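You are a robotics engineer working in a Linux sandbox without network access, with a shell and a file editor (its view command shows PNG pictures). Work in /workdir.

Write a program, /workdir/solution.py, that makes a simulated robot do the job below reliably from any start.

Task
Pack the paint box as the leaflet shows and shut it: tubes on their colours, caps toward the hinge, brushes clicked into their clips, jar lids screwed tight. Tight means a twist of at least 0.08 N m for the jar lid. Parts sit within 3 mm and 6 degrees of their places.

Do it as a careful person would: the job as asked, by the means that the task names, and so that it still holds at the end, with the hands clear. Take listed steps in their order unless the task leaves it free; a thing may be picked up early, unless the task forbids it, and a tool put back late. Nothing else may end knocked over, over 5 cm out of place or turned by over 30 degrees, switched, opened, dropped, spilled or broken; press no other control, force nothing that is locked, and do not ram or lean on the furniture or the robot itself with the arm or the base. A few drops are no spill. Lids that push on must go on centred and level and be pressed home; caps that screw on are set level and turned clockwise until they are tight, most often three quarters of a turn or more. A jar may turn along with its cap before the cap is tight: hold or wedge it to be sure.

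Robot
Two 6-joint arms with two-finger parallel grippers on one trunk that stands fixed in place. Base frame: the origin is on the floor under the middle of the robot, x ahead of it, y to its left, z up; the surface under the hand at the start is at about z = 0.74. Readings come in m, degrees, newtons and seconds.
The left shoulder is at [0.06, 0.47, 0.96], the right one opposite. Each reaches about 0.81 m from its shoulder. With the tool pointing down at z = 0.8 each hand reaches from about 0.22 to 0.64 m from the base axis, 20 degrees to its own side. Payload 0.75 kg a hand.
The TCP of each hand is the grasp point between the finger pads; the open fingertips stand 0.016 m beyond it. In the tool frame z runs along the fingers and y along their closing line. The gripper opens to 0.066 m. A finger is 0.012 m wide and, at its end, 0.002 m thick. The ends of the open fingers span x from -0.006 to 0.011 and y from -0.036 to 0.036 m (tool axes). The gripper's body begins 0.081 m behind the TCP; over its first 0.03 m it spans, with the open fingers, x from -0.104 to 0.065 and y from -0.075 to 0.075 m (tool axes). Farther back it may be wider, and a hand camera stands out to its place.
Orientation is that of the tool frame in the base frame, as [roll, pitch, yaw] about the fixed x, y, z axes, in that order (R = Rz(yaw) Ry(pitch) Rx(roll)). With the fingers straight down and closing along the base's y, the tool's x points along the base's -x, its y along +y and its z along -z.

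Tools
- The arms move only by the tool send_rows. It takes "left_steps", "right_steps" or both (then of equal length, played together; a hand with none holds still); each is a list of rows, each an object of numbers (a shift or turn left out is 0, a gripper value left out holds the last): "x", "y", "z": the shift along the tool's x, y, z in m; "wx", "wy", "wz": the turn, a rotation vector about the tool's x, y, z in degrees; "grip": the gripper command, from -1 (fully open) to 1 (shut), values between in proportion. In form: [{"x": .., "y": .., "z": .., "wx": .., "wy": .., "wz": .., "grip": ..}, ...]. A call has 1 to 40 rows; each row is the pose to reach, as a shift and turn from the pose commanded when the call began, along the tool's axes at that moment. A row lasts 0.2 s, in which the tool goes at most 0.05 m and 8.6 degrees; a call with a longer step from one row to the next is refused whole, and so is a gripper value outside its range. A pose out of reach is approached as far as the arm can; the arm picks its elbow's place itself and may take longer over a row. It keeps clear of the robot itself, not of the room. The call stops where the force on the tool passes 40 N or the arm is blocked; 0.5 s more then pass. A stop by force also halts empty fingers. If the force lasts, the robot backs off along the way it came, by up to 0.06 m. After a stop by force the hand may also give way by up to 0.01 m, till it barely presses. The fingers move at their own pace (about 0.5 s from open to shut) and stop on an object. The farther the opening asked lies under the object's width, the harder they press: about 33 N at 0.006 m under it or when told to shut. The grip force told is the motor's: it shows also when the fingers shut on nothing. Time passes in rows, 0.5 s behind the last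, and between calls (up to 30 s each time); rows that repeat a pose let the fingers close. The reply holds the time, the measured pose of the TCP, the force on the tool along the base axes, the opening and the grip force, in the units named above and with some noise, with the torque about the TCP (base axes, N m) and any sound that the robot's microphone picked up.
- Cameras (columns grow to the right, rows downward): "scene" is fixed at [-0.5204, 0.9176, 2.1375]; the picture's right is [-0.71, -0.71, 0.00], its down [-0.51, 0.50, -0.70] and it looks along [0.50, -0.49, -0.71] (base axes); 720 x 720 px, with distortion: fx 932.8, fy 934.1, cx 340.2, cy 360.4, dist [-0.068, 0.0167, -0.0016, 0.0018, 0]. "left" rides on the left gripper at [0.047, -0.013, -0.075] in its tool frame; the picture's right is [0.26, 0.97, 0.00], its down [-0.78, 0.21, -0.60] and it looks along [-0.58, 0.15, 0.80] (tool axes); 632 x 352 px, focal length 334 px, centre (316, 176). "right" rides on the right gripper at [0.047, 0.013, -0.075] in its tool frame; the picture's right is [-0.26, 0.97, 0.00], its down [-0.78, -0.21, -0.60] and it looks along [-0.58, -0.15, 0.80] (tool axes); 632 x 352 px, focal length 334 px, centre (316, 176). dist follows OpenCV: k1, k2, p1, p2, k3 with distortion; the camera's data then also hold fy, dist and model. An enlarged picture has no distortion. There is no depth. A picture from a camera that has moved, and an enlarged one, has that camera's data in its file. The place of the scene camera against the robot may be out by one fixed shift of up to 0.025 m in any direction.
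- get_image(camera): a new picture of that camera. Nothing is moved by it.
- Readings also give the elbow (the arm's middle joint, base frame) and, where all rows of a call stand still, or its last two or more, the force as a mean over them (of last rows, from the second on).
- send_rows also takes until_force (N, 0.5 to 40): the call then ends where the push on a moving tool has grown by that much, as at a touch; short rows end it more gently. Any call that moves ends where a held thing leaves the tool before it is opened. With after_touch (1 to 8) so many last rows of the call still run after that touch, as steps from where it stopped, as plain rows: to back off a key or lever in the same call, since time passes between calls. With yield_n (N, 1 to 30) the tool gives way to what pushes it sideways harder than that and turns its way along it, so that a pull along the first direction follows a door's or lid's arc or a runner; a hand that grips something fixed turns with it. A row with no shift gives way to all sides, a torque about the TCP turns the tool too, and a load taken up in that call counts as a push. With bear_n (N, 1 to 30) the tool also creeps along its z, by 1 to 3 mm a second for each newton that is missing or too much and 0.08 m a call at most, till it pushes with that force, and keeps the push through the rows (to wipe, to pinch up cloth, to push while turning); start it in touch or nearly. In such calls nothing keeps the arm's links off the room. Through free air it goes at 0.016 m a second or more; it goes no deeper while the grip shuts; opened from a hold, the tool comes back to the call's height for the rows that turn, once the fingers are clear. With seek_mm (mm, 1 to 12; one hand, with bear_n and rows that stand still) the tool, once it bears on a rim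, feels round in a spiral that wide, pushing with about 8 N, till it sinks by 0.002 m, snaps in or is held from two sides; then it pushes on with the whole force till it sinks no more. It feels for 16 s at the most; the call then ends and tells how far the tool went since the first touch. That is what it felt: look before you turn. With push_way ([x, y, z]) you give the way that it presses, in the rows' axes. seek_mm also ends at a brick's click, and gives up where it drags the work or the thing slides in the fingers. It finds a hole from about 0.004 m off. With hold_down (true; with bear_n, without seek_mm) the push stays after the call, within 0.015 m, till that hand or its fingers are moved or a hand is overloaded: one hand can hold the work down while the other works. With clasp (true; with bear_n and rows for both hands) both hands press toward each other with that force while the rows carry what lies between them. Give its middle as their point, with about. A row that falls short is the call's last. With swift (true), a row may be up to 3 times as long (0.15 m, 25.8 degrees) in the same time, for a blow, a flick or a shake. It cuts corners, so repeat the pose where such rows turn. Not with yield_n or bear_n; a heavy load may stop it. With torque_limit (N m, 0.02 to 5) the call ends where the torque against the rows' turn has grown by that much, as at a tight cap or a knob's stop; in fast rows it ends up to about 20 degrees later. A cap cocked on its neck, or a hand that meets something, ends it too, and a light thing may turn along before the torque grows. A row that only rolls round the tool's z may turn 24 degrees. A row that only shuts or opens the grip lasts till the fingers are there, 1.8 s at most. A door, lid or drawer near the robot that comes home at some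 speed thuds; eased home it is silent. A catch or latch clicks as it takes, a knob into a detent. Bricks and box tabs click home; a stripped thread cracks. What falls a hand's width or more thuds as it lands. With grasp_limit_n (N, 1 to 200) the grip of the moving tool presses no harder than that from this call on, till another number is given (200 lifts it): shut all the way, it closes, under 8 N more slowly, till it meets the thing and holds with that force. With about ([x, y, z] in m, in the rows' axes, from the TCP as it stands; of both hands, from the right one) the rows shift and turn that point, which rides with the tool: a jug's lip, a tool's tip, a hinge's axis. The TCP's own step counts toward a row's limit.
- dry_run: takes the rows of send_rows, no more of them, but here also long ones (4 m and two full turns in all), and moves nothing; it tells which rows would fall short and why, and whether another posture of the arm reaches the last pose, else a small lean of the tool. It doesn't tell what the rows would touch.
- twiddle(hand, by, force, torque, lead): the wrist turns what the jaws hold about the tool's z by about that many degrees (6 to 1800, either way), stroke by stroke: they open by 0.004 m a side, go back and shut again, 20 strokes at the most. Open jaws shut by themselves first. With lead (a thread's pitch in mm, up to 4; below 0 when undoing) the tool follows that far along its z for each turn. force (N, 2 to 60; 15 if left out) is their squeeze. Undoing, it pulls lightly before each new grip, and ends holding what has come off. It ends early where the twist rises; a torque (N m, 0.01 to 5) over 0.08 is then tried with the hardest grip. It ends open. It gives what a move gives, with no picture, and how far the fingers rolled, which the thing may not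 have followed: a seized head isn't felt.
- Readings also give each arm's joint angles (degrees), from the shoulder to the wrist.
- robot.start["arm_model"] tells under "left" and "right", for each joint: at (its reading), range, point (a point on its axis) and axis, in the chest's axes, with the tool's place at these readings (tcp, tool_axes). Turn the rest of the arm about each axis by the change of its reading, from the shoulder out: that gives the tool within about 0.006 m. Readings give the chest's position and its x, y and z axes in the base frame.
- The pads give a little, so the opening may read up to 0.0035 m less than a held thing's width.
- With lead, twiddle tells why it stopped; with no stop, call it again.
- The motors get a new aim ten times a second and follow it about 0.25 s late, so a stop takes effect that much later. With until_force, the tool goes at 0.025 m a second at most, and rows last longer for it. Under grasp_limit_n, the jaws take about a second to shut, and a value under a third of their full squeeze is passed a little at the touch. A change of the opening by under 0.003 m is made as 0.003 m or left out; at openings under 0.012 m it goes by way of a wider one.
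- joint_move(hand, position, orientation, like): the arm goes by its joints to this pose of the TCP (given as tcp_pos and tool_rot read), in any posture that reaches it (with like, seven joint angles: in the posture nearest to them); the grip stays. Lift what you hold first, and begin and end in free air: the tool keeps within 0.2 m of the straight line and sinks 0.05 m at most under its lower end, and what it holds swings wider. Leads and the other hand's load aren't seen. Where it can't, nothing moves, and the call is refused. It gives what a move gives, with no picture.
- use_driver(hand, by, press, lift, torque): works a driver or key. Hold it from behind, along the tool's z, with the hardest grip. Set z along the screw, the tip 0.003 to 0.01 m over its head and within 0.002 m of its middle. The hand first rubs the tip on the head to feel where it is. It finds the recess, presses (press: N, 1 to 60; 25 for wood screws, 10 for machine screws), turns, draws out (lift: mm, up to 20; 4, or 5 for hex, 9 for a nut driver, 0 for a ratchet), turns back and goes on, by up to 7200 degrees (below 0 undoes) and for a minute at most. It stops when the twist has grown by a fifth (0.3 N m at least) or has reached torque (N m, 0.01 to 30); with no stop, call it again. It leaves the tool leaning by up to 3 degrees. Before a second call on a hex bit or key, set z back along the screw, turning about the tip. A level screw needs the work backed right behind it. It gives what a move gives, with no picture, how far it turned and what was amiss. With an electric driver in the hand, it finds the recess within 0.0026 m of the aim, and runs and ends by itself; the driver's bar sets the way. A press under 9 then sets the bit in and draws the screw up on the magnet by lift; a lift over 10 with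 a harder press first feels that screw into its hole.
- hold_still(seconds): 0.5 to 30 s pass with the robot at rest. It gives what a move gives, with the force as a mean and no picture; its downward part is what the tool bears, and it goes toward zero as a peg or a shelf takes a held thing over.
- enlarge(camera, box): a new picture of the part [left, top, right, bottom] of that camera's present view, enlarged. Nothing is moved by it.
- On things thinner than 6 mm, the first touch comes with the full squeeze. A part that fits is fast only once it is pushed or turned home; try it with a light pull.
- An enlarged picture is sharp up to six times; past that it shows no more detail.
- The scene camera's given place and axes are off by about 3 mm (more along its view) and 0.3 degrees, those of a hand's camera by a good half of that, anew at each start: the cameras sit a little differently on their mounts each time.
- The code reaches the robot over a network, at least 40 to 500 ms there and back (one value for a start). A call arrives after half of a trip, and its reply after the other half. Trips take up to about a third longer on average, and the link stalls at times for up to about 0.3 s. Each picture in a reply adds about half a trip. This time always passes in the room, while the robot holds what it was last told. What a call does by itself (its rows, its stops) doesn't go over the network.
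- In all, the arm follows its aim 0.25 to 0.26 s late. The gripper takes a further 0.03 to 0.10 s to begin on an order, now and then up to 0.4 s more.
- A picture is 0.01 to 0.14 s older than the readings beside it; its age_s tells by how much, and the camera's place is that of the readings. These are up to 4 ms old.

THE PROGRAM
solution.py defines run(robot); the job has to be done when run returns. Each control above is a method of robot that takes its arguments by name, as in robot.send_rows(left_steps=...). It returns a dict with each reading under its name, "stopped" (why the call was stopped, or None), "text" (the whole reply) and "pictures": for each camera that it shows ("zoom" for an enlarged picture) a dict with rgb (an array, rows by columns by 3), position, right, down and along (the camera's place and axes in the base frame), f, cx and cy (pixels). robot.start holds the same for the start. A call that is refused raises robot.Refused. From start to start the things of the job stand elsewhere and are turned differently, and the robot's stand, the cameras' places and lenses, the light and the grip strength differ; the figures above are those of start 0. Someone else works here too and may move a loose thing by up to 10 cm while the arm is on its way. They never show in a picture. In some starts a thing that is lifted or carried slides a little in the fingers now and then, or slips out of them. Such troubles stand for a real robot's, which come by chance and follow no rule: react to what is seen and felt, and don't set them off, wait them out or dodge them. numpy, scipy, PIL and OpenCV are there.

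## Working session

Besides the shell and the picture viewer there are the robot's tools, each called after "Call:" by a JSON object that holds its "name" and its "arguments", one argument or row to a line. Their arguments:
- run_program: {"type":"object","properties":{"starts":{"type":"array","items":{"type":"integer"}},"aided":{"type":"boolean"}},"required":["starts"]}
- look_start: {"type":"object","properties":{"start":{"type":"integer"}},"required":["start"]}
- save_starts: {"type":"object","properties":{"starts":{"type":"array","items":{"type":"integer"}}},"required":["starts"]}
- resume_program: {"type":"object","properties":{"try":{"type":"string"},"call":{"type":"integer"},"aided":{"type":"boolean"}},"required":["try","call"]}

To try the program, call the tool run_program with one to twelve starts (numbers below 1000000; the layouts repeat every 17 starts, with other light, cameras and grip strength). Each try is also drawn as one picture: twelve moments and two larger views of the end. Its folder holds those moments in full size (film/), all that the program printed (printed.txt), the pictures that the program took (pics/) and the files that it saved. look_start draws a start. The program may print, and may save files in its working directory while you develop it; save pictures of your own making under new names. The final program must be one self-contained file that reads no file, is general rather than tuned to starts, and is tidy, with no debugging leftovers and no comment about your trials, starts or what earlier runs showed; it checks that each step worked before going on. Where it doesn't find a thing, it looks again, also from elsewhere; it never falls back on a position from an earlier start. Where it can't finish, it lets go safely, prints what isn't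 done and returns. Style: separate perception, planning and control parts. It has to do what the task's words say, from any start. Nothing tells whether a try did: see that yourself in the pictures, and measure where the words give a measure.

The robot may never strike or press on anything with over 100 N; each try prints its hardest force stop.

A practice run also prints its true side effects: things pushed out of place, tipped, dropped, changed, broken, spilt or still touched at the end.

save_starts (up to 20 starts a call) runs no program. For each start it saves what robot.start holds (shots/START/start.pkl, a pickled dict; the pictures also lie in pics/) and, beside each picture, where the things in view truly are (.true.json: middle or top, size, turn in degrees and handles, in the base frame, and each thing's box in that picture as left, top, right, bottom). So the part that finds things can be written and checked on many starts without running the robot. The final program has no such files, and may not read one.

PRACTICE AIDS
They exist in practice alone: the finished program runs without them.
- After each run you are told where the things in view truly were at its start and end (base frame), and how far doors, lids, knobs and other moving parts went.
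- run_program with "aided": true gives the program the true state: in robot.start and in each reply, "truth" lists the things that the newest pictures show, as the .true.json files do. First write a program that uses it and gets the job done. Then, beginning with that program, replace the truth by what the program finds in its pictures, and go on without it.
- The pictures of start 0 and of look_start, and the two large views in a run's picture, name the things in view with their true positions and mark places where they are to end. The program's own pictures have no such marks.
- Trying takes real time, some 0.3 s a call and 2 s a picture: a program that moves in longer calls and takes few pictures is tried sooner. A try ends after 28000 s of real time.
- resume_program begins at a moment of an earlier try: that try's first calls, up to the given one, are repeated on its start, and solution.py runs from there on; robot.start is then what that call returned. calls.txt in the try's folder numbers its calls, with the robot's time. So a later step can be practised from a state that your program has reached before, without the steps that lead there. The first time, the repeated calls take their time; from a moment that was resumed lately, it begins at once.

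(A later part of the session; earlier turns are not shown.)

```bash
cd /workdir && cat src/00*.py src/10*.py
```

```text
"""Packs the paint box as its leaflet shows and shuts it.

Lengths are in millimetres and angles in degrees; a pose is a 4 x 4 matrix in the base frame.
The file has five parts: geometry and shapes, perception, planning, control, and the job.
"""
import copy
import dataclasses
import functools
import itertools
import math
from dataclasses import dataclass

import cv2
import numpy as np
from scipy import ndimage
from scipy.spatial import ConvexHull
from scipy.spatial.transform import Rotation

# ======================================================================================
# Geometry
# ======================================================================================

X, Y, Z = np.eye(3)
DOWN = np.diag([-1.0, 1.0, -1.0])
TABLE = 740.0
SIDES = ("left", "right")


class Trouble(Exception):
    """A step did not work; it may be tried anew after a fresh look."""


def turn(vector):
    """The rotation matrix of a rotation vector."""
    return cv2.Rodrigues(np.radians(np.asarray(vector, float)))[0]


def turn_of(rotation):
    """The rotation vector of a rotation matrix."""
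    return Rotation.from_matrix(rotation[:3, :3]).as_rotvec(degrees=True)


def pose(place=(0, 0, 0), rotation=None):
    result = np.eye(4)
    result[:3, 3] = place
    if rotation is not None:
        result[:3, :3] = rotation
    return result


def level_pose(x, y, z, yaw):
    return pose((x, y, z), turn(Z * yaw))


HALF_TURN = level_pose(0, 0, 0, 180)


def yaw_of(frame):
    return math.degrees(math.atan2(frame[1, 0] - frame[0, 1], frame[0, 0] + frame[1, 1]))


def inverse(frame):
    return pose(-frame[:3, :3].T @ frame[:3, 3], frame[:3, :3].T)


def apply(frame, points):
    return np.asarray(points, float) @ frame[:3, :3].T + frame[:3, 3]


def shifted(frame, shift):
    return pose(frame[:3, 3] + shift, frame[:3, :3])


def motion(six):
    """The pose of a shift and a rotation vector."""
    return pose(six[:3], turn(six[3:]))


def six_of(frame):
    return np.r_[frame[:3, 3], turn_of(frame)]


def between(start, end, share):
    return start @ motion(six_of(inverse(start) @ end) * share)


def gap(first, second):
    """Distance and angle between two poses."""
    six = six_of(inverse(first) @ second)
    return norm(six[:3]), norm(six[3:])


def grid(*axes):
    return np.stack(np.meshgrid(*axes, indexing="ij"), -1).reshape(-1, len(axes))


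def first_of(entry):
    return entry[0]


def norm(vectors):
    return np.linalg.norm(vectors, axis=-1)


def unit(vectors):
    return vectors / np.maximum(norm(vectors), 1e-12)[..., None]


def wrap(angle, period=360.0):
    return (angle + period / 2) % period - period / 2


def angle_between(first, second):
    return math.degrees(math.acos(np.clip(unit(first) @ unit(second), -1, 1)))


SHOULDER = {"left": np.array([60.0, 470.0, 960.0]), "right": np.array([60.0, -470.0, 960.0])}
UPPER_ARM = np.array([60.0, 0.0, 300.0])
FOREARM = 300.0
HAND_LENGTH = 200.0
JOINT_LOW = np.array([-170.0, -60.0, 22.0, -115.0, 14.0, -168.0])
JOINT_HIGH = np.array([170.0, 65.0, 165.0, 115.0, 121.0, 168.0])


def arm_frames(side, joints):
    """Elbow, wrist and tool pose at joints (swing, shoulder, elbow, roll, pitch, spin)."""
    upper = turn(Z * joints[0]) @ turn(Y * joints[1])
    fore = upper @ turn(Y * joints[2])
    hand = fore @ turn(Z * joints[3]) @ turn(Y * joints[4]) @ turn(Z * joints[5])
    elbow = SHOULDER[side] + upper @ UPPER_ARM
    wrist = elbow + fore[:, 2] * FOREARM
    return elbow, wrist, pose(wrist + hand[:, 2] * HAND_LENGTH, hand)


def tool_at(side, joints):
    return arm_frames(side, joints)[2]


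def joints_at(side, tool):
    """The elbow-up joints for a tool pose; the arm is stretched if the pose is too far."""
    wrist = tool[:3, 3] - tool[:3, 2] * HAND_LENGTH - SHOULDER[side]
    upper, offset = norm(UPPER_ARM), math.atan2(UPPER_ARM[0], UPPER_ARM[2])
    cosine = (wrist @ wrist - upper ** 2 - FOREARM ** 2) / (2 * upper * FOREARM)
    bend = math.acos(min(1.0, max(-1.0, cosine)))
    lean = math.atan2(math.hypot(wrist[0], wrist[1]), wrist[2])
    lean -= math.atan2(FOREARM * math.sin(bend), upper + FOREARM * math.cos(bend))
    arm = np.degrees([math.atan2(wrist[1], wrist[0]), lean - offset, bend + offset])
    hand = (turn(Z * arm[0]) @ turn(Y * (arm[1] + arm[2]))).T @ tool[:3, :3]
    return np.r_[arm, np.degrees([math.atan2(hand[1, 2], hand[0, 2]),
                                  math.acos(min(1.0, max(-1.0, hand[2, 2]))),
                                  math.atan2(hand[2, 1], -hand[2, 0])])]


def joint_room(joints):
    """Degrees left to the nearest limit of the working range; negative outside it."""
    return min((joints - JOINT_LOW).min(), (JOINT_HIGH - joints).min())


# ======================================================================================
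# Shapes. The box's own frame lies under its middle: x toward the jars, y toward the hinge.
# A part's own frame lies in its middle; a tube's cap is at +y, a brush's bristles are at +x.
# ======================================================================================

COLOURS = {
    "table": (99, 121, 147), "wood": (200, 168, 126), "floor": (155, 127, 94), "brass": (145, 102, 32),
    "brown": (85, 58, 42), "white": (195, 195, 195), "yellow": (198, 172, 48), "orange": (188, 106, 44),
    "red": (168, 56, 52), "purple": (99, 60, 144), "blue": (56, 80, 168), "green": (49, 118, 81),
    "black": (54, 56, 59), "metal": (145, 145, 145), "amber": (152, 94, 41), "cream": (229, 214, 155),
    "teal": (38, 74, 86), "bristle": (198, 180, 143), "paper": (222, 222, 222), "print": (190, 190, 190)}
TUBE_COLOURS = ("white", "yellow", "orange", "red", "purple", "blue", "green")
BRUSH_RADIUS = {"red": 3.5, "blue": 4.5, "black": 5.5}
SLOT_X = -125.0 + 33.0 * np.arange(7)
CLIP_X = (-67.0, 13.0)
CLIP_Y = 26.1 + 27.0 * np.arange(3)
POCKETS = ((117.0, -67.0, 17.6), (117.0, -14.0, 17.6), (117.0, 55.0, 25.6))
BOX_HALF = (148.0, 110.5)
FLOOR, RIM, POCKET_TOP, REST_HEIGHT = 8.0, 36.0, 19.0, 12.0
HINGE = np.array([0.0, 111.3, RIM])
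COVER_OPEN = 105.0
PAD = np.array([3.2, 0.0, 16.0])
WIDE = 66.0


@dataclass(eq=False)
class Piece:
    """A convex piece of a thing, of one colour."""
    corners: np.ndarray
    colour: str


class Shape:
    """Convex pieces with their faces and edges."""

    def __init__(self, pieces):
        self.pieces = pieces
        planes, self.first_plane, edges = [], [], []
        for piece in pieces:
            hull = ConvexHull(piece.corners)
            self.first_plane.append(sum(map(len, planes)))
            planes.append(np.unique(hull.equations.round(5), axis=0))
            for face, neighbours in enumerate(hull.neighbors):
                for corner, other in enumerate(neighbours):
                    normals = hull.equations[[face, other], :3]
                    if other > face and normals[0] @ normals[1] < 0.99999:
                        edges.append(np.r_[piece.corners[np.delete(hull.simplices[face], corner)], normals])
        self.planes, self.edges = np.concatenate(planes).astype(np.float32), np.array(edges)
        self.piece_of_plane = np.repeat(np.arange(len(pieces)), [len(faces) for faces in planes])
        self.colours = np.array([list(COLOURS).index(piece.colour) for piece in pieces])
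        self.corners = np.concatenate([piece.corners for piece in pieces])
        self.half = np.abs(self.corners).max(0)
        self.radius = norm(self.corners).max()
        self.bounds = np.array([(piece.corners.min(0), piece.corners.max(0)) for piece in pieces])

    def cast(self, eye, rays):
        """How far each ray goes till it meets the shape, with the colour and the normal there."""
        slope = rays.astype(np.float32) @ self.planes[:, :3].T + np.float32(1e-12)
        far = -(self.planes[:, :3] @ eye.astype(np.float32) + self.planes[:, 3]) / slope
        entries = np.where(slope < 0, far, -np.inf)
        enter = np.maximum.reduceat(entries, self.first_plane, axis=1)
        leave = np.minimum.reduceat(np.where(slope > 0, far, np.inf), self.first_plane, axis=1)
        enter[(enter > leave) | (enter < 0)] = np.inf
        piece = enter.argmin(1)
        plane = np.where(self.piece_of_plane == piece[:, None], entries, -np.inf).argmax(1)
        return enter.min(1), self.colours[piece], self.planes[plane, :3]


def block(xs, ys, zs, colour):
    return Piece(np.array(list(itertools.product(xs, ys, zs)), float), colour)


def rounded_block(half_x, half_y, zs, bevels, colour):
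    """A block with bevelled upright edges and a bevel below and above."""
    corners = []
    for z, way, bevel in zip(zs, (1, -1), bevels):
        for sx, sy in itertools.product((-1, 1), (-1, 1)):
            corners += [(sx * half_x, sy * (half_y - 2), z + way * bevel),
                        (sx * (half_x - 2), sy * half_y, z + way * bevel),
                        (sx * (half_x - 2), sy * (half_y - 2), z)]
    return Piece(np.array(corners), colour)


def round_piece(axis, sections, colour, count=20):
    """A piece through elliptic sections (place along the axis, half width, half height)."""
    angles = np.arange(count) * 2 * np.pi / count
    rings = [np.insert(np.c_[width * np.cos(angles), height * np.sin(angles)], axis, at, axis=1)
             for at, width, height in sections]
    return Piece(np.concatenate(rings), colour)


def walls(x, y, half_x, half_y, thickness, zs):
    """Four walls round an opening."""
    outer_x, outer_y = half_x + thickness, half_y + thickness
    return [wall for s in (-1, 1) for wall in (
        block((x + s * half_x, x + s * outer_x), (y - outer_y, y + outer_y), zs, "wood"),
        block((x - outer_x, x + outer_x), (y + s * half_y, y + s * outer_y), zs, "wood"))]


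def tube_shape(colour):
    return Shape([block((-13.3, 13.3), (-49, -44), (-0.8, 0.8), "metal"),
                  round_piece(1, ((-44, 13.3, 1.0), (-38.7, 12.6, 2.5)), "white"),
                  round_piece(1, ((-38.7, 12.6, 2.5), (-10, 9.8, 8.4)), colour),
                  round_piece(1, ((-10, 9.8, 8.4), (-1.3, 9.5, 9.5)), "white"),
                  round_piece(1, ((-1.3, 9.5, 9.5), (30, 9.5, 9.5)), colour),
                  round_piece(1, ((30, 9.5, 9.5), (35, 4.5, 4.5)), "metal"),
                  round_piece(1, ((36.5, 7, 7), (49, 6, 6)), colour),
                  block((-4.5, 4.5), (6, 28.5), (8, 9.6), "print")])


def brush_shape(colour):
    r = BRUSH_RADIUS[colour]
    return Shape([round_piece(0, ((-105, 0.55 * r, 0.55 * r), (-52.5, r, r), (52.5, r, r)), colour, 16),
                  round_piece(0, ((52.5, r, r), (83, 0.9 * r, 0.9 * r)), "metal", 16),
                  round_piece(0, ((83, 0.85 * r, 0.85 * r), (105, 0.55 * r, 0.55 * r)), "bristle", 16)])


def cover_at(angle):
    """The pose of the box's lid in the box's frame."""
    return pose(HINGE, turn(-X * angle)) @ pose(-HINGE)


def moved_pieces(frame, pieces):
    return [Piece(apply(frame, piece.corners), piece.colour) for piece in pieces]


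JAR = Shape([rounded_block(17, 17, (-18, 8), (1.8, 1.8), "amber"),
             round_piece(2, ((8, 14, 14), (16.7, 14, 14), (18, 12.7, 12.7)), "amber", 32),
             round_piece(2, ((17, 11.3, 11.3), (18.1, 11.3, 11.3)), "cream", 32),
             block((-17.2, 17.2), (-12.5, 12.5), (-11, 3), "print"),
             block((-12.5, 12.5), (-17.2, 17.2), (-11, 3), "print")])
TIN = Shape([rounded_block(16.8, 24.8, (-19, 11), (1.6, 0), "teal"),
             rounded_block(17, 25, (11, 19), (0, 1.6), "metal"),
             block((-9.4, 9.4), (-18.8, 18.8), (18, 19.2), "paper"), block((-6, 6), (-16, 16), (18, 19.3), "print")])
LID = Shape([round_piece(2, ((-5, 17, 17), (4.3, 17, 17), (5, 16.3, 16.3)), "black", 32)])
REST = Shape([block((x - 5, x + 5), (-55, 55), (0, 12), "white") for x in (-40, 40)]
             + [block((x - 5, x + 5), (y - 5, y + 5), (12, 19), "white")
                for x in (-40, 40) for y in (-50, -16.7, 16.7, 50)] + [block((-35, 35), (-8, 8), (0, 4), "white")])
BOX_SOLID = (walls(0, 0, 140, 102.5, 8, (0, RIM))
             + [block((-140, 140), (-102.5, 102.5), (0, FLOOR), "floor"),
                block((-140, 89), (1.25, 6.25), (FLOOR, 22), "wood")]
             + [block((x + 15, x + 18), (-102.5, 1.25), (FLOOR, 17), "wood") for x in SLOT_X]
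             + [wall for x, y, half in POCKETS for wall in walls(x, y, 17.6, half, 3, (FLOOR, POCKET_TOP))]
             + [block((x - 4, x + 4), (y - r - 2.3, y + r + 2.3), (FLOOR, 23 + r), "brass")
                for x in CLIP_X for y, r in zip(CLIP_Y, BRUSH_RADIUS.values())]
             + [block((-48, 48), (-132, -110.5), (14, 24), "brown")])
BOX = Shape(BOX_SOLID
            + [block((x - 10, x + 10), (-84.9, -19.9), (FLOOR, 8.35), c) for x, c in zip(SLOT_X, TUBE_COLOURS)]
            + [block((x - 11, x + 11), (1.25, 6.25), (22, 22.4), c) for x, c in zip(SLOT_X, TUBE_COLOURS)]
            + [block((-53, -1), (y - 5, y + 5), (FLOOR, 8.35), c) for y, c in zip(CLIP_Y, BRUSH_RADIUS)])
COVER = Shape(walls(0, 0, 140, 102.5, 8, (RIM, 56))
              + [block((-148, 148), (-110.5, 110.5), (54, 60), "wood"),
                 block((-14, 14), (-122, -110.5), (44, 56), "brass")])
OPEN_BOX = Shape(BOX.pieces + moved_pieces(cover_at(COVER_OPEN), COVER.pieces))
SHUT_BOX = Shape(BOX_SOLID[:4] + BOX_SOLID[-1:] + COVER.pieces)

# The straight outlines of a finger (outer edge, inner edge, tip) and the body behind them;
# y counts outward from the pad.
FINGER_LINES = np.array([[(8.44, 1.97, 16), (18.99, 24.38, -36)], [(-1.51, -0.05, 16), (-21.22, 5.32, -40)],
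                         [(8.44, -0.04, 16.14), (-1.51, -0.04, 16.14)]])
FINGER_ROOT = np.array([(x, y, z) for y in (6, 38) for x, z in ((18, -38), (24, -42), (27, -50), (28, -66), (-34, -66))]
                       + [(-21, 6, -38), (-21, 24, -38)], float)


@functools.lru_cache(maxsize=200)
def hand_balls(opening):
    """Balls (x, y, z, radius) that cover the hand, with a margin that grows away from the tips."""
    balls = []
    for up in (0, 3, 6, 10, 14, 19, 25, 32, 40, 48, 56, 68, 80):
        xs = np.linspace(-1.5 - 0.352 * up, np.interp(up, (0, 52, 64), (8.4, 19, 30)), 3)
        for spread in (0.095 * up, np.interp(up, (0, 52, 62), (2, 24.4, 38))):
            balls += [(x, s * (opening / 2 + spread), PAD[2] - up, 0.05 * up) for x in xs for s in (-1, 1)]
    balls += [(x, y, -89, 22) for x in (-20, 16) for y in (-61, -41, -20, 0, 20, 41, 61)]
    balls += [(50, y, -83, 22) for y in (-20, 0, 20)]
    balls += [(x, y, z, 24) for x in (-98, -76) for y in (-9, 9) for z in (-116, -130)]
    balls += [(-45, 0, -135, 28), (0, 0, -120, 40), (0, 0, -160, 40), (0, 0, -200, 40)]
    return np.array(balls, float)


def arm_balls(side, joints, hand):
    """The hand's balls and those of the forearm, in the base frame."""
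    elbow, wrist, tool = arm_frames(side, joints)
    forearm = np.c_[wrist + np.outer(np.linspace(0.1, 1, 8), elbow - wrist), np.full(8, 40.0)]
    return np.r_[np.c_[apply(tool, hand[:, :3]), hand[:, 3]], forearm]
```

```bash
cd /workdir && cat src/20*.py src/25*.py
```

```text
# ======================================================================================
# Perception: pictures, and fitting shapes to them
# ======================================================================================

PALETTE = np.array(list(COLOURS.values()), float)
COLOUR = {name: index for index, name in enumerate(COLOURS)}
TABLE_AREA = ((215.0, 730.0), (-620.0, 620.0))
MOUNT = {side: pose((47.1, -12.4 * s, -75.2), turn(Z * (90 - 14.84 * s)) @ turn(X * -36.62))
         for side, s in zip(SIDES, (1, -1))}


def tint_of(rgb):
    """Two numbers for the hue and strength of a colour, and one for its brightness."""
    return np.log(rgb + 14.0) @ np.array([[0.707, 0.408, 0.333], [-0.707, 0.408, 0.333], [0, -0.816, 0.333]], rgb.dtype)


def cast_into(eye, rays, bodies):
    """Depth, colour, normal and body (-1: the table) that each ray meets first; bodies are (shape, pose)."""
    depth = np.minimum((TABLE - eye[2]) / np.minimum(rays[:, 2], -1e-6), 1e5)
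    colour, body, normal = np.full(len(rays), COLOUR["table"]), np.full(len(rays), -1), np.tile(Z, (len(rays), 1))
    for index, (shape, frame) in enumerate(bodies):
        near = np.flatnonzero(norm(np.cross(rays, frame[:3, 3] - eye)) < shape.radius)
        if len(near):
            far, paint, facing = shape.cast(apply(inverse(frame), eye), rays[near] @ frame[:3, :3])
            hit = far < depth[near]
            depth[near[hit]], colour[near[hit]], body[near[hit]] = far[hit], paint[hit], index
            normal[near[hit]] = facing[hit] @ frame[:3, :3].T
    return depth, colour, normal, body


def shaded(colour, normal):
    return PALETTE[colour] * (0.66 + 0.34 * np.clip(normal[:, 2:], 0, 1))


class View:
    """A picture with its camera's pose and a mask of the pixels that the robot doesn't hide."""

    def __init__(self, picture, camera):
        self.rgb = np.asarray(picture["rgb"], np.float32)
        self.camera, self.focal = camera, float(picture["f"])
        self.centre = np.array([picture["cx"], picture["cy"]], float) - 0.5
        self.size = np.array(self.rgb.shape[1::-1])
        self.free = np.zeros(self.rgb.shape[:2], np.uint8)
        self.free[3:-3, 3:-3] = 1
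        self.gain, self.odds = np.ones(3, np.float32), None
        self.side = self.tool = self.box = None

    @property
    def eye(self):
        return self.camera[:3, 3]

    def project(self, points):
        local = (points - self.eye) @ self.camera[:3, :3]
        return local[..., :2] / np.maximum(local[..., 2:], 3.0) * self.focal + self.centre

    def rays(self, pixels):
        return unit(np.c_[(pixels - self.centre) / self.focal, np.ones(len(pixels))] @ self.camera[:3, :3].T)

    def on_level(self, pixels, height):
        rays = self.rays(pixels)
        return self.eye + rays * ((height - self.eye[2]) / np.minimum(rays[:, 2:], -1e-3))

    def index(self, pixels):
        """Row and column of each pixel; those outside land on the masked border."""
        whole = np.clip(pixels + 0.5, 0, self.size - 1).astype(np.intp)
        return whole[..., 1], whole[..., 0]

    def shows(self, points):
        return self.free[self.index(self.project(points))] > 0

    def hide_fingers(self, tool, opening):
        for points, s in itertools.product((FINGER_LINES.reshape(-1, 3), FINGER_ROOT), (1, -1)):
            if points is not FINGER_ROOT:
                points = np.r_[points, [(19, 5, -36), (-21, 24, -40)]]
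            pixels = self.project(apply(tool, (points + Y * opening / 2) * (1, s, 1)))
            outline = cv2.convexHull(pixels.astype(np.int32))
            cv2.fillConvexPoly(self.free, outline, 0)
            cv2.polylines(self.free, [outline], True, 0, 7)

    def hide_balls(self, balls):
        depth = (balls[:, :3] - self.eye) @ self.camera[:3, 2]
        for pixel, radius, far in zip(self.project(balls[:, :3]), balls[:, 3], depth):
            if far > 60:
                cv2.circle(self.free, tuple(map(int, pixel)), int((radius + 12) * self.focal / far), 0, -1)

    def balance(self, bodies):
        """Takes out exposure and colour cast by the table and the wood in view."""
        pixels = grid(*(np.linspace(8, size - 8, 26) for size in self.size))
        pixels = pixels[self.free[self.index(pixels)] > 0]
        rays = self.rays(pixels)
        depth, colour, normal, _ = cast_into(self.eye, rays, bodies)
        known = on_table(self.eye + rays * depth[:, None]) & (colour <= COLOUR["floor"])
        if known.sum() >= 12:
            ratios = np.log(shaded(colour, normal) / (self.rgb[self.index(pixels)] + 1))[known]
            brightness = ratios.mean(1, keepdims=True)
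            cast = np.clip(np.median(ratios - brightness, axis=0), -0.25, 0.25)
            self.gain = np.exp(np.median(brightness) + cast).astype(np.float32)

    def likeness(self):
        """For each pixel and colour of the palette, how well they agree (0 to 1)."""
        if self.odds is None:
            tints = tint_of(cv2.GaussianBlur(self.rgb, (0, 0), 0.8) * self.gain)
            misfit = np.empty((len(PALETTE),) + self.free.shape, np.float32)
            for index, tint in enumerate(tint_of(PALETTE)):
                strength = norm(tint[:2])
                hue = unit(tint[:2] + 1e-6)
                axes = np.array([[*hue, 0], [-hue[1], hue[0], 0], [0, 0, 1]])
                spread = (0.08 + 0.17 * strength, 0.07 + 0.08 * strength, 0.45)
                misfit[index] = (((tints - tint.astype(np.float32)) @ (axes.T / spread).astype(np.float32)) ** 2).sum(2)
            self.odds = np.exp(-0.25 * (misfit - np.minimum(misfit.min(0), 8)))
        return self.odds


def on_table(points):
    return np.all([(low < points[..., k]) & (points[..., k] < high) for k, (low, high) in enumerate(TABLE_AREA)], axis=0)


@dataclass
class Outline:
    """Points on the edges of a shape that should show, in its own frame, and what to expect across them."""
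    points: np.ndarray
    across: np.ndarray
    contrast: np.ndarray


def outline_of(view, shape, frame, others):
    start, end, first, second = shape.edges.transpose(1, 0, 2)
    sight = apply(inverse(frame), view.eye) - start
    front, back = (sight * first).sum(1) > 0, (sight * second).sum(1) > 0
    useful = (front != back) | (front & ((first * second).sum(1) < 0.5))
    start, end = start[useful], end[useful]
    marks = np.r_[0, np.cumsum(norm(end - start))]
    spacing = max(4 * norm(frame[:3, 3] - view.eye) / view.focal, marks[-1] / 5000)
    along = np.arange(spacing / 2, marks[-1], spacing)
    edge = np.searchsorted(marks, along) - 1
    tangent = unit(end - start)[edge]
    points = start[edge] + tangent * (along - marks[edge])[:, None]
    shown = np.flatnonzero(view.shows(apply(frame, points)))
    shown = shown[::len(shown) // 1500 + 1]
    points, tangent = points[shown], tangent[shown]

    bodies = [(shape, frame)] + others
    sight = apply(frame, points) - view.eye
    pixels = view.project(apply(frame, points))
    run = view.project(apply(frame, points + 0.1 * tangent)) - pixels
    across = unit(run[:, ::-1] * (-1, 1))
    seen = cast_into(view.eye, unit(sight), bodies)[0] > norm(sight) - 1.0
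    points, pixels, across = points[seen], pixels[seen], across[seen]
    sides = [cast_into(view.eye, view.rays(pixels + s * 1.2 * across), bodies) for s in (-1, 1)]
    before, after = (shaded(colour, normal) for _, colour, normal, _ in sides)
    contrast, grey = after - before, unit(after + before)
    telling = contrast - 0.65 * grey * (contrast * grey).sum(1, keepdims=True)
    good = ((norm(contrast) > 48) | (norm(telling) > 30)) & ((sides[0][3] == 0) | (sides[1][3] == 0))
    good &= (sides[0][1] != sides[1][1]) | (sides[0][1] == COLOUR["wood"])
    for _, colour, _, _ in sides:
        good &= ~np.isin(colour, (COLOUR["print"], COLOUR["brass"], COLOUR["brown"]))
    return Outline(points[good], across[good], unit(telling[good]))


def edge_profiles(view, pixels, across, contrast, reach):
    """The strength of the expected edge at each half pixel across it; the robot's pixels count as none."""
    offsets = np.arange(-reach - 1.5, reach + 1.6, 0.5)
    line = pixels[:, None] + across[:, None] * offsets[:, None]
    side = (across[:, ::-1] * (-1, 1))[:, None]
    colours = sum(cv2.remap(view.rgb, (line + s * side).astype(np.float32), None, cv2.INTER_LINEAR,
                            borderMode=cv2.BORDER_REPLICATE) for s in (-1.2, 0, 1.2)) * view.gain / 3
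    slope = 2 * ndimage.gaussian_filter1d(colours, 1.6, axis=1, order=1, mode="nearest")
    matching = (slope * contrast[:, None]).sum(2)
    matching *= np.clip(matching / (norm(slope) + 1e-6) / 0.45, 0, 1)
    return offsets, matching * view.free[view.index(line)]


def strongest(offsets, profiles, reach):
    """Where each profile has its best peak, near ones preferred, and how strong that is."""
    inner = profiles[:, 1:-1]
    peaks = (inner >= profiles[:, :-2]) & (inner > profiles[:, 2:])
    worth = np.sqrt(np.maximum(inner, 0)) * peaks * np.exp(-0.5 * (offsets[1:-1] / reach) ** 2)
    rows, best = np.arange(len(profiles)), worth.argmax(1) + 1
    before, peak, after = (profiles[rows, best + step] for step in (-1, 0, 1))
    finer = 0.25 * (before - after) / np.minimum(before - 2 * peak + after, -1e-6)
    return offsets[best] + np.clip(finer, -0.3, 0.3), peak * (worth.max(1) > 0)


def edge_rates(view, frame, points, across):
    """How many pixels each edge point goes across its edge for a unit of each of the six motions."""
    local = apply(inverse(view.camera) @ frame, points)
    push = np.c_[across, -(across * local[:, :2]).sum(1) / local[:, 2]] * view.focal / local[:, 2:]
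    push = push @ view.camera[:3, :3].T @ frame[:3, :3]
    return np.c_[push, np.radians(np.cross(points, push))]


@dataclass
class Fit:
    """A pose found in a picture, the share and number of edge points that support it, and its covariance."""
    pose: np.ndarray
    support: float = 0.0
    count: int = 0
    spread: np.ndarray = None


def best_shift(view, frame, outline, slack):
    """The shift along x and y and the turn about z, within the slack, that best lines the edges up."""
    rates = edge_rates(view, frame, outline.points, outline.across)[:, [0, 1, 5]]
    typical = np.percentile(np.abs(rates), 90, axis=0) + 1e-6
    tries = grid(*(np.linspace(-far, far, 2 * int(min(far * rate / 1.5, most)) + 1) * (far * rate >= 1.5)
                   for far, rate, most in zip(slack, typical, (12, 12, 5))))
    pick = slice(None, None, len(rates) // 300 + 1)
    moves = tries @ rates[pick].T
    reach = min(math.ceil(np.abs(moves).max()), 70)
    pixels = view.project(apply(frame, outline.points[pick]))
    offsets, profiles = edge_profiles(view, pixels, outline.across[pick], outline.contrast[pick], reach)
    worth = ndimage.gaussian_filter1d(ndimage.maximum_filter1d(np.tanh(profiles / 12), 3, axis=1), 2, axis=1)
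    columns = np.clip(np.round((moves - offsets[0]) * 2).astype(int), 0, len(offsets) - 1)
    scores = worth[np.arange(len(worth)), columns].mean(1) - 0.02 * ((tries / (np.array(slack) + 1e-6)) ** 2).sum(1)
    x, y, yaw = tries[scores.argmax()]
    return frame @ level_pose(x, y, 0, yaw)


def spread_of(sigmas, axes=np.eye(3)):
    """The covariance of shifts along and turns about the given axes."""
    both = np.kron(np.eye(2), axes)
    return both @ np.diag(np.square(sigmas)) @ both.T


def fit_edges(view, shape, guess, spread, others=(), slack=None):
    """Fits a shape's edges. The spread is the covariance of the guess, in the shape's own axes."""
    frame, others, prior = guess, list(others), np.linalg.inv(spread)
    outline = outline_of(view, shape, frame, others)
    if slack is not None and len(outline.points) >= 8:
        frame = best_shift(view, frame, outline, slack)
    for reach, afresh in ((7, slack is not None), (4, False), (3, True), (2, False)):
        if afresh:
            outline = outline_of(view, shape, frame, others)
        if len(outline.points) < 8:
            return Fit(guess)
        pixels = view.project(apply(frame, outline.points))
        offsets, strength = strongest(*edge_profiles(view, pixels, outline.across, outline.contrast, reach), reach)
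        found = pixels + outline.across * offsets[:, None]
        trust = np.clip((strength - 2) / 6, 0, 1) * min(1.0, 150 / len(pixels)) / 1.5
        for _ in range(4):
            miss = ((found - view.project(apply(frame, outline.points))) * outline.across).sum(1)
            rates = edge_rates(view, frame, outline.points, outline.across)
            weighted = rates.T * trust / (1 + (miss / (0.35 * reach)) ** 2)
            weight = weighted @ rates
            frame = frame @ motion(np.linalg.solve(weight + prior, weighted @ miss - prior @ six_of(inverse(guess) @ frame)))
    return Fit(frame, float(np.mean((np.abs(miss) < 1.6) & (strength > 3))), len(miss), np.linalg.inv(weight + prior))


def fit_mount(picture, side, opening):
    """The pose of a hand's camera in the tool frame, from the outlines of its fingers, and the share that agree."""
    view = View(picture, MOUNT[side])
    points, ways = [], []
    for s, ((start, end), span) in itertools.product((1, -1), zip(FINGER_LINES, ((0.06, 0.42), (0.05, 0.7), (0.25, 0.75)))):
        shares = np.linspace(*span, 20 if span[0] < 0.2 else 8)[:, None]
        points.append((start + shares * (end - start) + Y * opening / 2) * (1, s, 1))
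        run = np.diff(view.project(points[-1][[0, -1]]), axis=0)[0]
        way = unit(run[::-1] * (-1, 1))
        inside = view.project(np.array([0, s * (opening / 2 + 7), -8]))
        ways.append(np.tile(way * np.sign(way @ (view.project(points[-1][0]) - inside)), (len(shares), 1)))
    points, ways, frame = np.concatenate(points), np.concatenate(ways), np.eye(4)
    view.rgb = np.minimum(view.rgb, 130)
    for reach in (24, 16, 9, 5, 3):
        pixels = view.project(apply(frame, points))
        offsets, profiles = edge_profiles(view, pixels, ways, np.full((len(points), 3), 0.577), reach)
        behind = view.rgb[view.index(pixels[:, None] + ways[:, None] * (offsets[:, None] - 4))].mean(2)
        offsets, strength = strongest(offsets, profiles * (behind < 85), reach)
        found = pixels + ways * offsets[:, None]
        for _ in range(5):
            miss = ((found - view.project(apply(frame, points))) * ways).sum(1)
            rates = edge_rates(view, frame, points, ways)[:, :3]
            weighted = rates.T * (strength > 4) / (1 + (miss / (0.2 * reach)) ** 2)
            frame = shifted(frame, np.linalg.solve(weighted @ rates + 0.3 * np.eye(3), weighted @ miss - 0.3 * frame[:3, 3]))
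    return inverse(frame) @ MOUNT[side], float(np.mean((np.abs(miss) < 0.8) & (strength > 4)))


@dataclass(eq=False)
class Thing:
    """Something on the table. Its pose is None till it is found; doubt is how far off that pose may be."""
    kind: str
    colour: str
    shape: Shape
    height: float
    period: float
    steps: tuple
    pose: np.ndarray = None
    doubt: float = math.inf
    seat: np.ndarray = None
    in_box: np.ndarray = None
    packed: bool = False

    def __str__(self):
        return f"{self.colour} {self.kind}" if self.kind in ("tube", "brush") else self.kind


def new_thing(kind, colour=None):
    """A thing with the height of its middle over what it lies on, its symmetry and its search steps."""
    if kind == "tube":
        return Thing(kind, colour, tube_shape(colour), 9.3, 360, (3.5, 5, 10))
    if kind == "brush":
        return Thing(kind, colour, brush_shape(colour), BRUSH_RADIUS[colour], 360, (7, 2.5, 3))
    return Thing(kind, *{"jar": ("amber", JAR, 18, 90, (4, 4, 15)), "tin": ("metal", TIN, 19, 180, (4, 4, 15)),
                         "lid": ("black", LID, 5, 1, (3, 3, 1)), "rest": ("white", REST, 0, 180, (5, 5, 6)),
                         "box": ("wood", OPEN_BOX, 0, 360, (12, 12, 8))}[kind])


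SCATTER = (np.arange(1, 601)[:, None] * np.array([0.8191725, 0.6710436, 0.5497005])) % 1


def colour_scores(view, thing, frame, shifts, others):
    """How well the picture's colours fit the thing at each shift, and what share of it shows there."""
    shape, own = thing.shape, COLOUR[thing.colour]
    low, high = shape.corners.min(0), shape.corners.max(0)
    rim = np.array([1, 1, 0]) * max(6.0, 0.25 * shape.half[:2].min())
    aims = apply(frame, low - rim + SCATTER[:600 if shape.radius > 80 else 300] * (high - low + 2 * rim))
    rays = unit(aims - view.eye)
    depth, colour, _, body = cast_into(view.eye, rays, [(shape, frame)])
    points = np.where(body[:, None] == 0, view.eye + rays * depth[:, None], aims)
    whole = ((body == 0) & (colour != COLOUR["print"])).sum()
    far, behind, _, _ = cast_into(view.eye, rays, others)
    keep = (colour != COLOUR["print"]) & (far > norm(points - view.eye) - 4)
    points, colour, behind, inside = points[keep], colour[keep], behind[keep], body[keep] == 0
    rows, columns = view.index(view.project(points.astype(np.float32) + shifts[:, None]))
    free = view.free[rows, columns]
    odds = view.likeness()[np.where(inside, colour, own), rows, columns] * free

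    def mean(values, weights, doubt):
        return values @ weights / (free @ weights + doubt * weights.sum() + 1e-6)
    within = mean(odds, inside / np.sqrt(np.bincount(colour, minlength=len(COLOURS))[colour] + 4.0), 0.06)
    within *= np.clip(mean(odds, 1.0 * (inside & (colour == own)), 0.02) / 0.55, 0, 1)
    spill = mean(odds + 0.1 * free, 1.0 * (~inside & (behind != own)), 0)
    bare = 1 - mean(free - view.likeness()[COLOUR["table"], rows, columns] * free,
                    1.0 * (~inside & (behind == COLOUR["table"])), 0.1)
    return within * (1.08 - 0.8 * spill) * np.clip(0.3 + 1.4 * bare, 0, 1), free @ (1.0 * inside) / max(whole, 1)


def match_colours(view, thing, frame, reach, others=(), finer=1.0):
    """The best pose within reach (x, y, turn) of the frame by colours alone, with its score."""
    best = (0.0, frame)
    axes = [np.arange(-(far // step), far // step + 1) * step for far, step in zip(reach, np.array(thing.steps) * finer)]
    for yaw in axes[2][np.abs(axes[2]) <= thing.period / 2]:
        turned = frame @ level_pose(0, 0, 0, yaw)
        shifts = (grid(*axes[:2]) @ turned[:3, :2].T).astype(np.float32)
        scores, shares = colour_scores(view, thing, turned, shifts, list(others))
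        scores = scores * np.clip(0.3 + 1.2 * shares, 0, 1)
        if scores.max() > best[0]:
            best = (float(scores.max()), shifted(turned, shifts[scores.argmax()]))
    return best


CELL = 4.0
CELLS = grid(np.arange(196, 840, CELL), np.arange(-720, 720, CELL)).reshape(161, 360, 2)


def at_level(places, height):
    return np.concatenate([places, np.full(places.shape[:-1] + (1,), height)], axis=-1)


def seeds_for(view, thing, cells, level, count):
    """Up to so many places among the given cells that show the thing's colour best, amid bare table."""
    rows, columns = view.index(view.project(at_level(CELLS, level + thing.shape.half[2] * 0.7)))
    free = view.free[rows, columns].astype(np.float32)
    odds, table = view.likeness()[[COLOUR[thing.colour], COLOUR["table"]]][:, rows, columns] * free
    blur = (4 if thing.kind == "brush" else 8) / CELL
    worth = ndimage.gaussian_filter(odds * cells, blur, mode="constant")
    worth -= 0.8 * ndimage.gaussian_filter(odds, 4 * blur, mode="nearest")
    worth *= np.clip(3 * ndimage.gaussian_filter(table, 7) / (ndimage.gaussian_filter(free, 7) + 0.01), 0, 1)
    seeds = []
    while len(seeds) < count and worth.max() > 0.12:
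        seeds.append(CELLS[np.unravel_index(worth.argmax(), worth.shape)])
        worth[norm(CELLS - seeds[-1]) < min(60, thing.shape.radius * 1.2)] = 0
    return seeds


def search(view, thing, cells, level, others=(), count=4):
    """Likely poses of the thing with its middle at that level, the best first, with their scores."""
    found = []
    reach = np.maximum(thing.shape.half[:2] * 0.85, thing.steps[:2])
    for seed in seeds_for(view, thing, cells, level, count):
        score, frame = match_colours(view, thing, level_pose(*seed, level, 0), (*reach, 180), others)
        if score > 0.12:
            found.append(match_colours(view, thing, frame, 1.01 * np.array(thing.steps), others, 1 / 3))
    return sorted(found, key=lambda entry: -entry[0])


def footprint_distance(shape, frame, places):
    """How far places (x, y) lie outside the rectangle under a shape; negative inside."""
    corners = shape.corners @ (turn(-Z * yaw_of(frame)) @ frame[:3, :3]).T
    low, high = corners.min(0)[:2], corners.max(0)[:2]
    local = (places - frame[:2, 3]) @ turn(Z * yaw_of(frame))[:2, :2]
    beyond = np.maximum(low - local, local - high)
    return norm(np.maximum(beyond, 0)) + np.minimum(beyond.max(-1), 0)
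```

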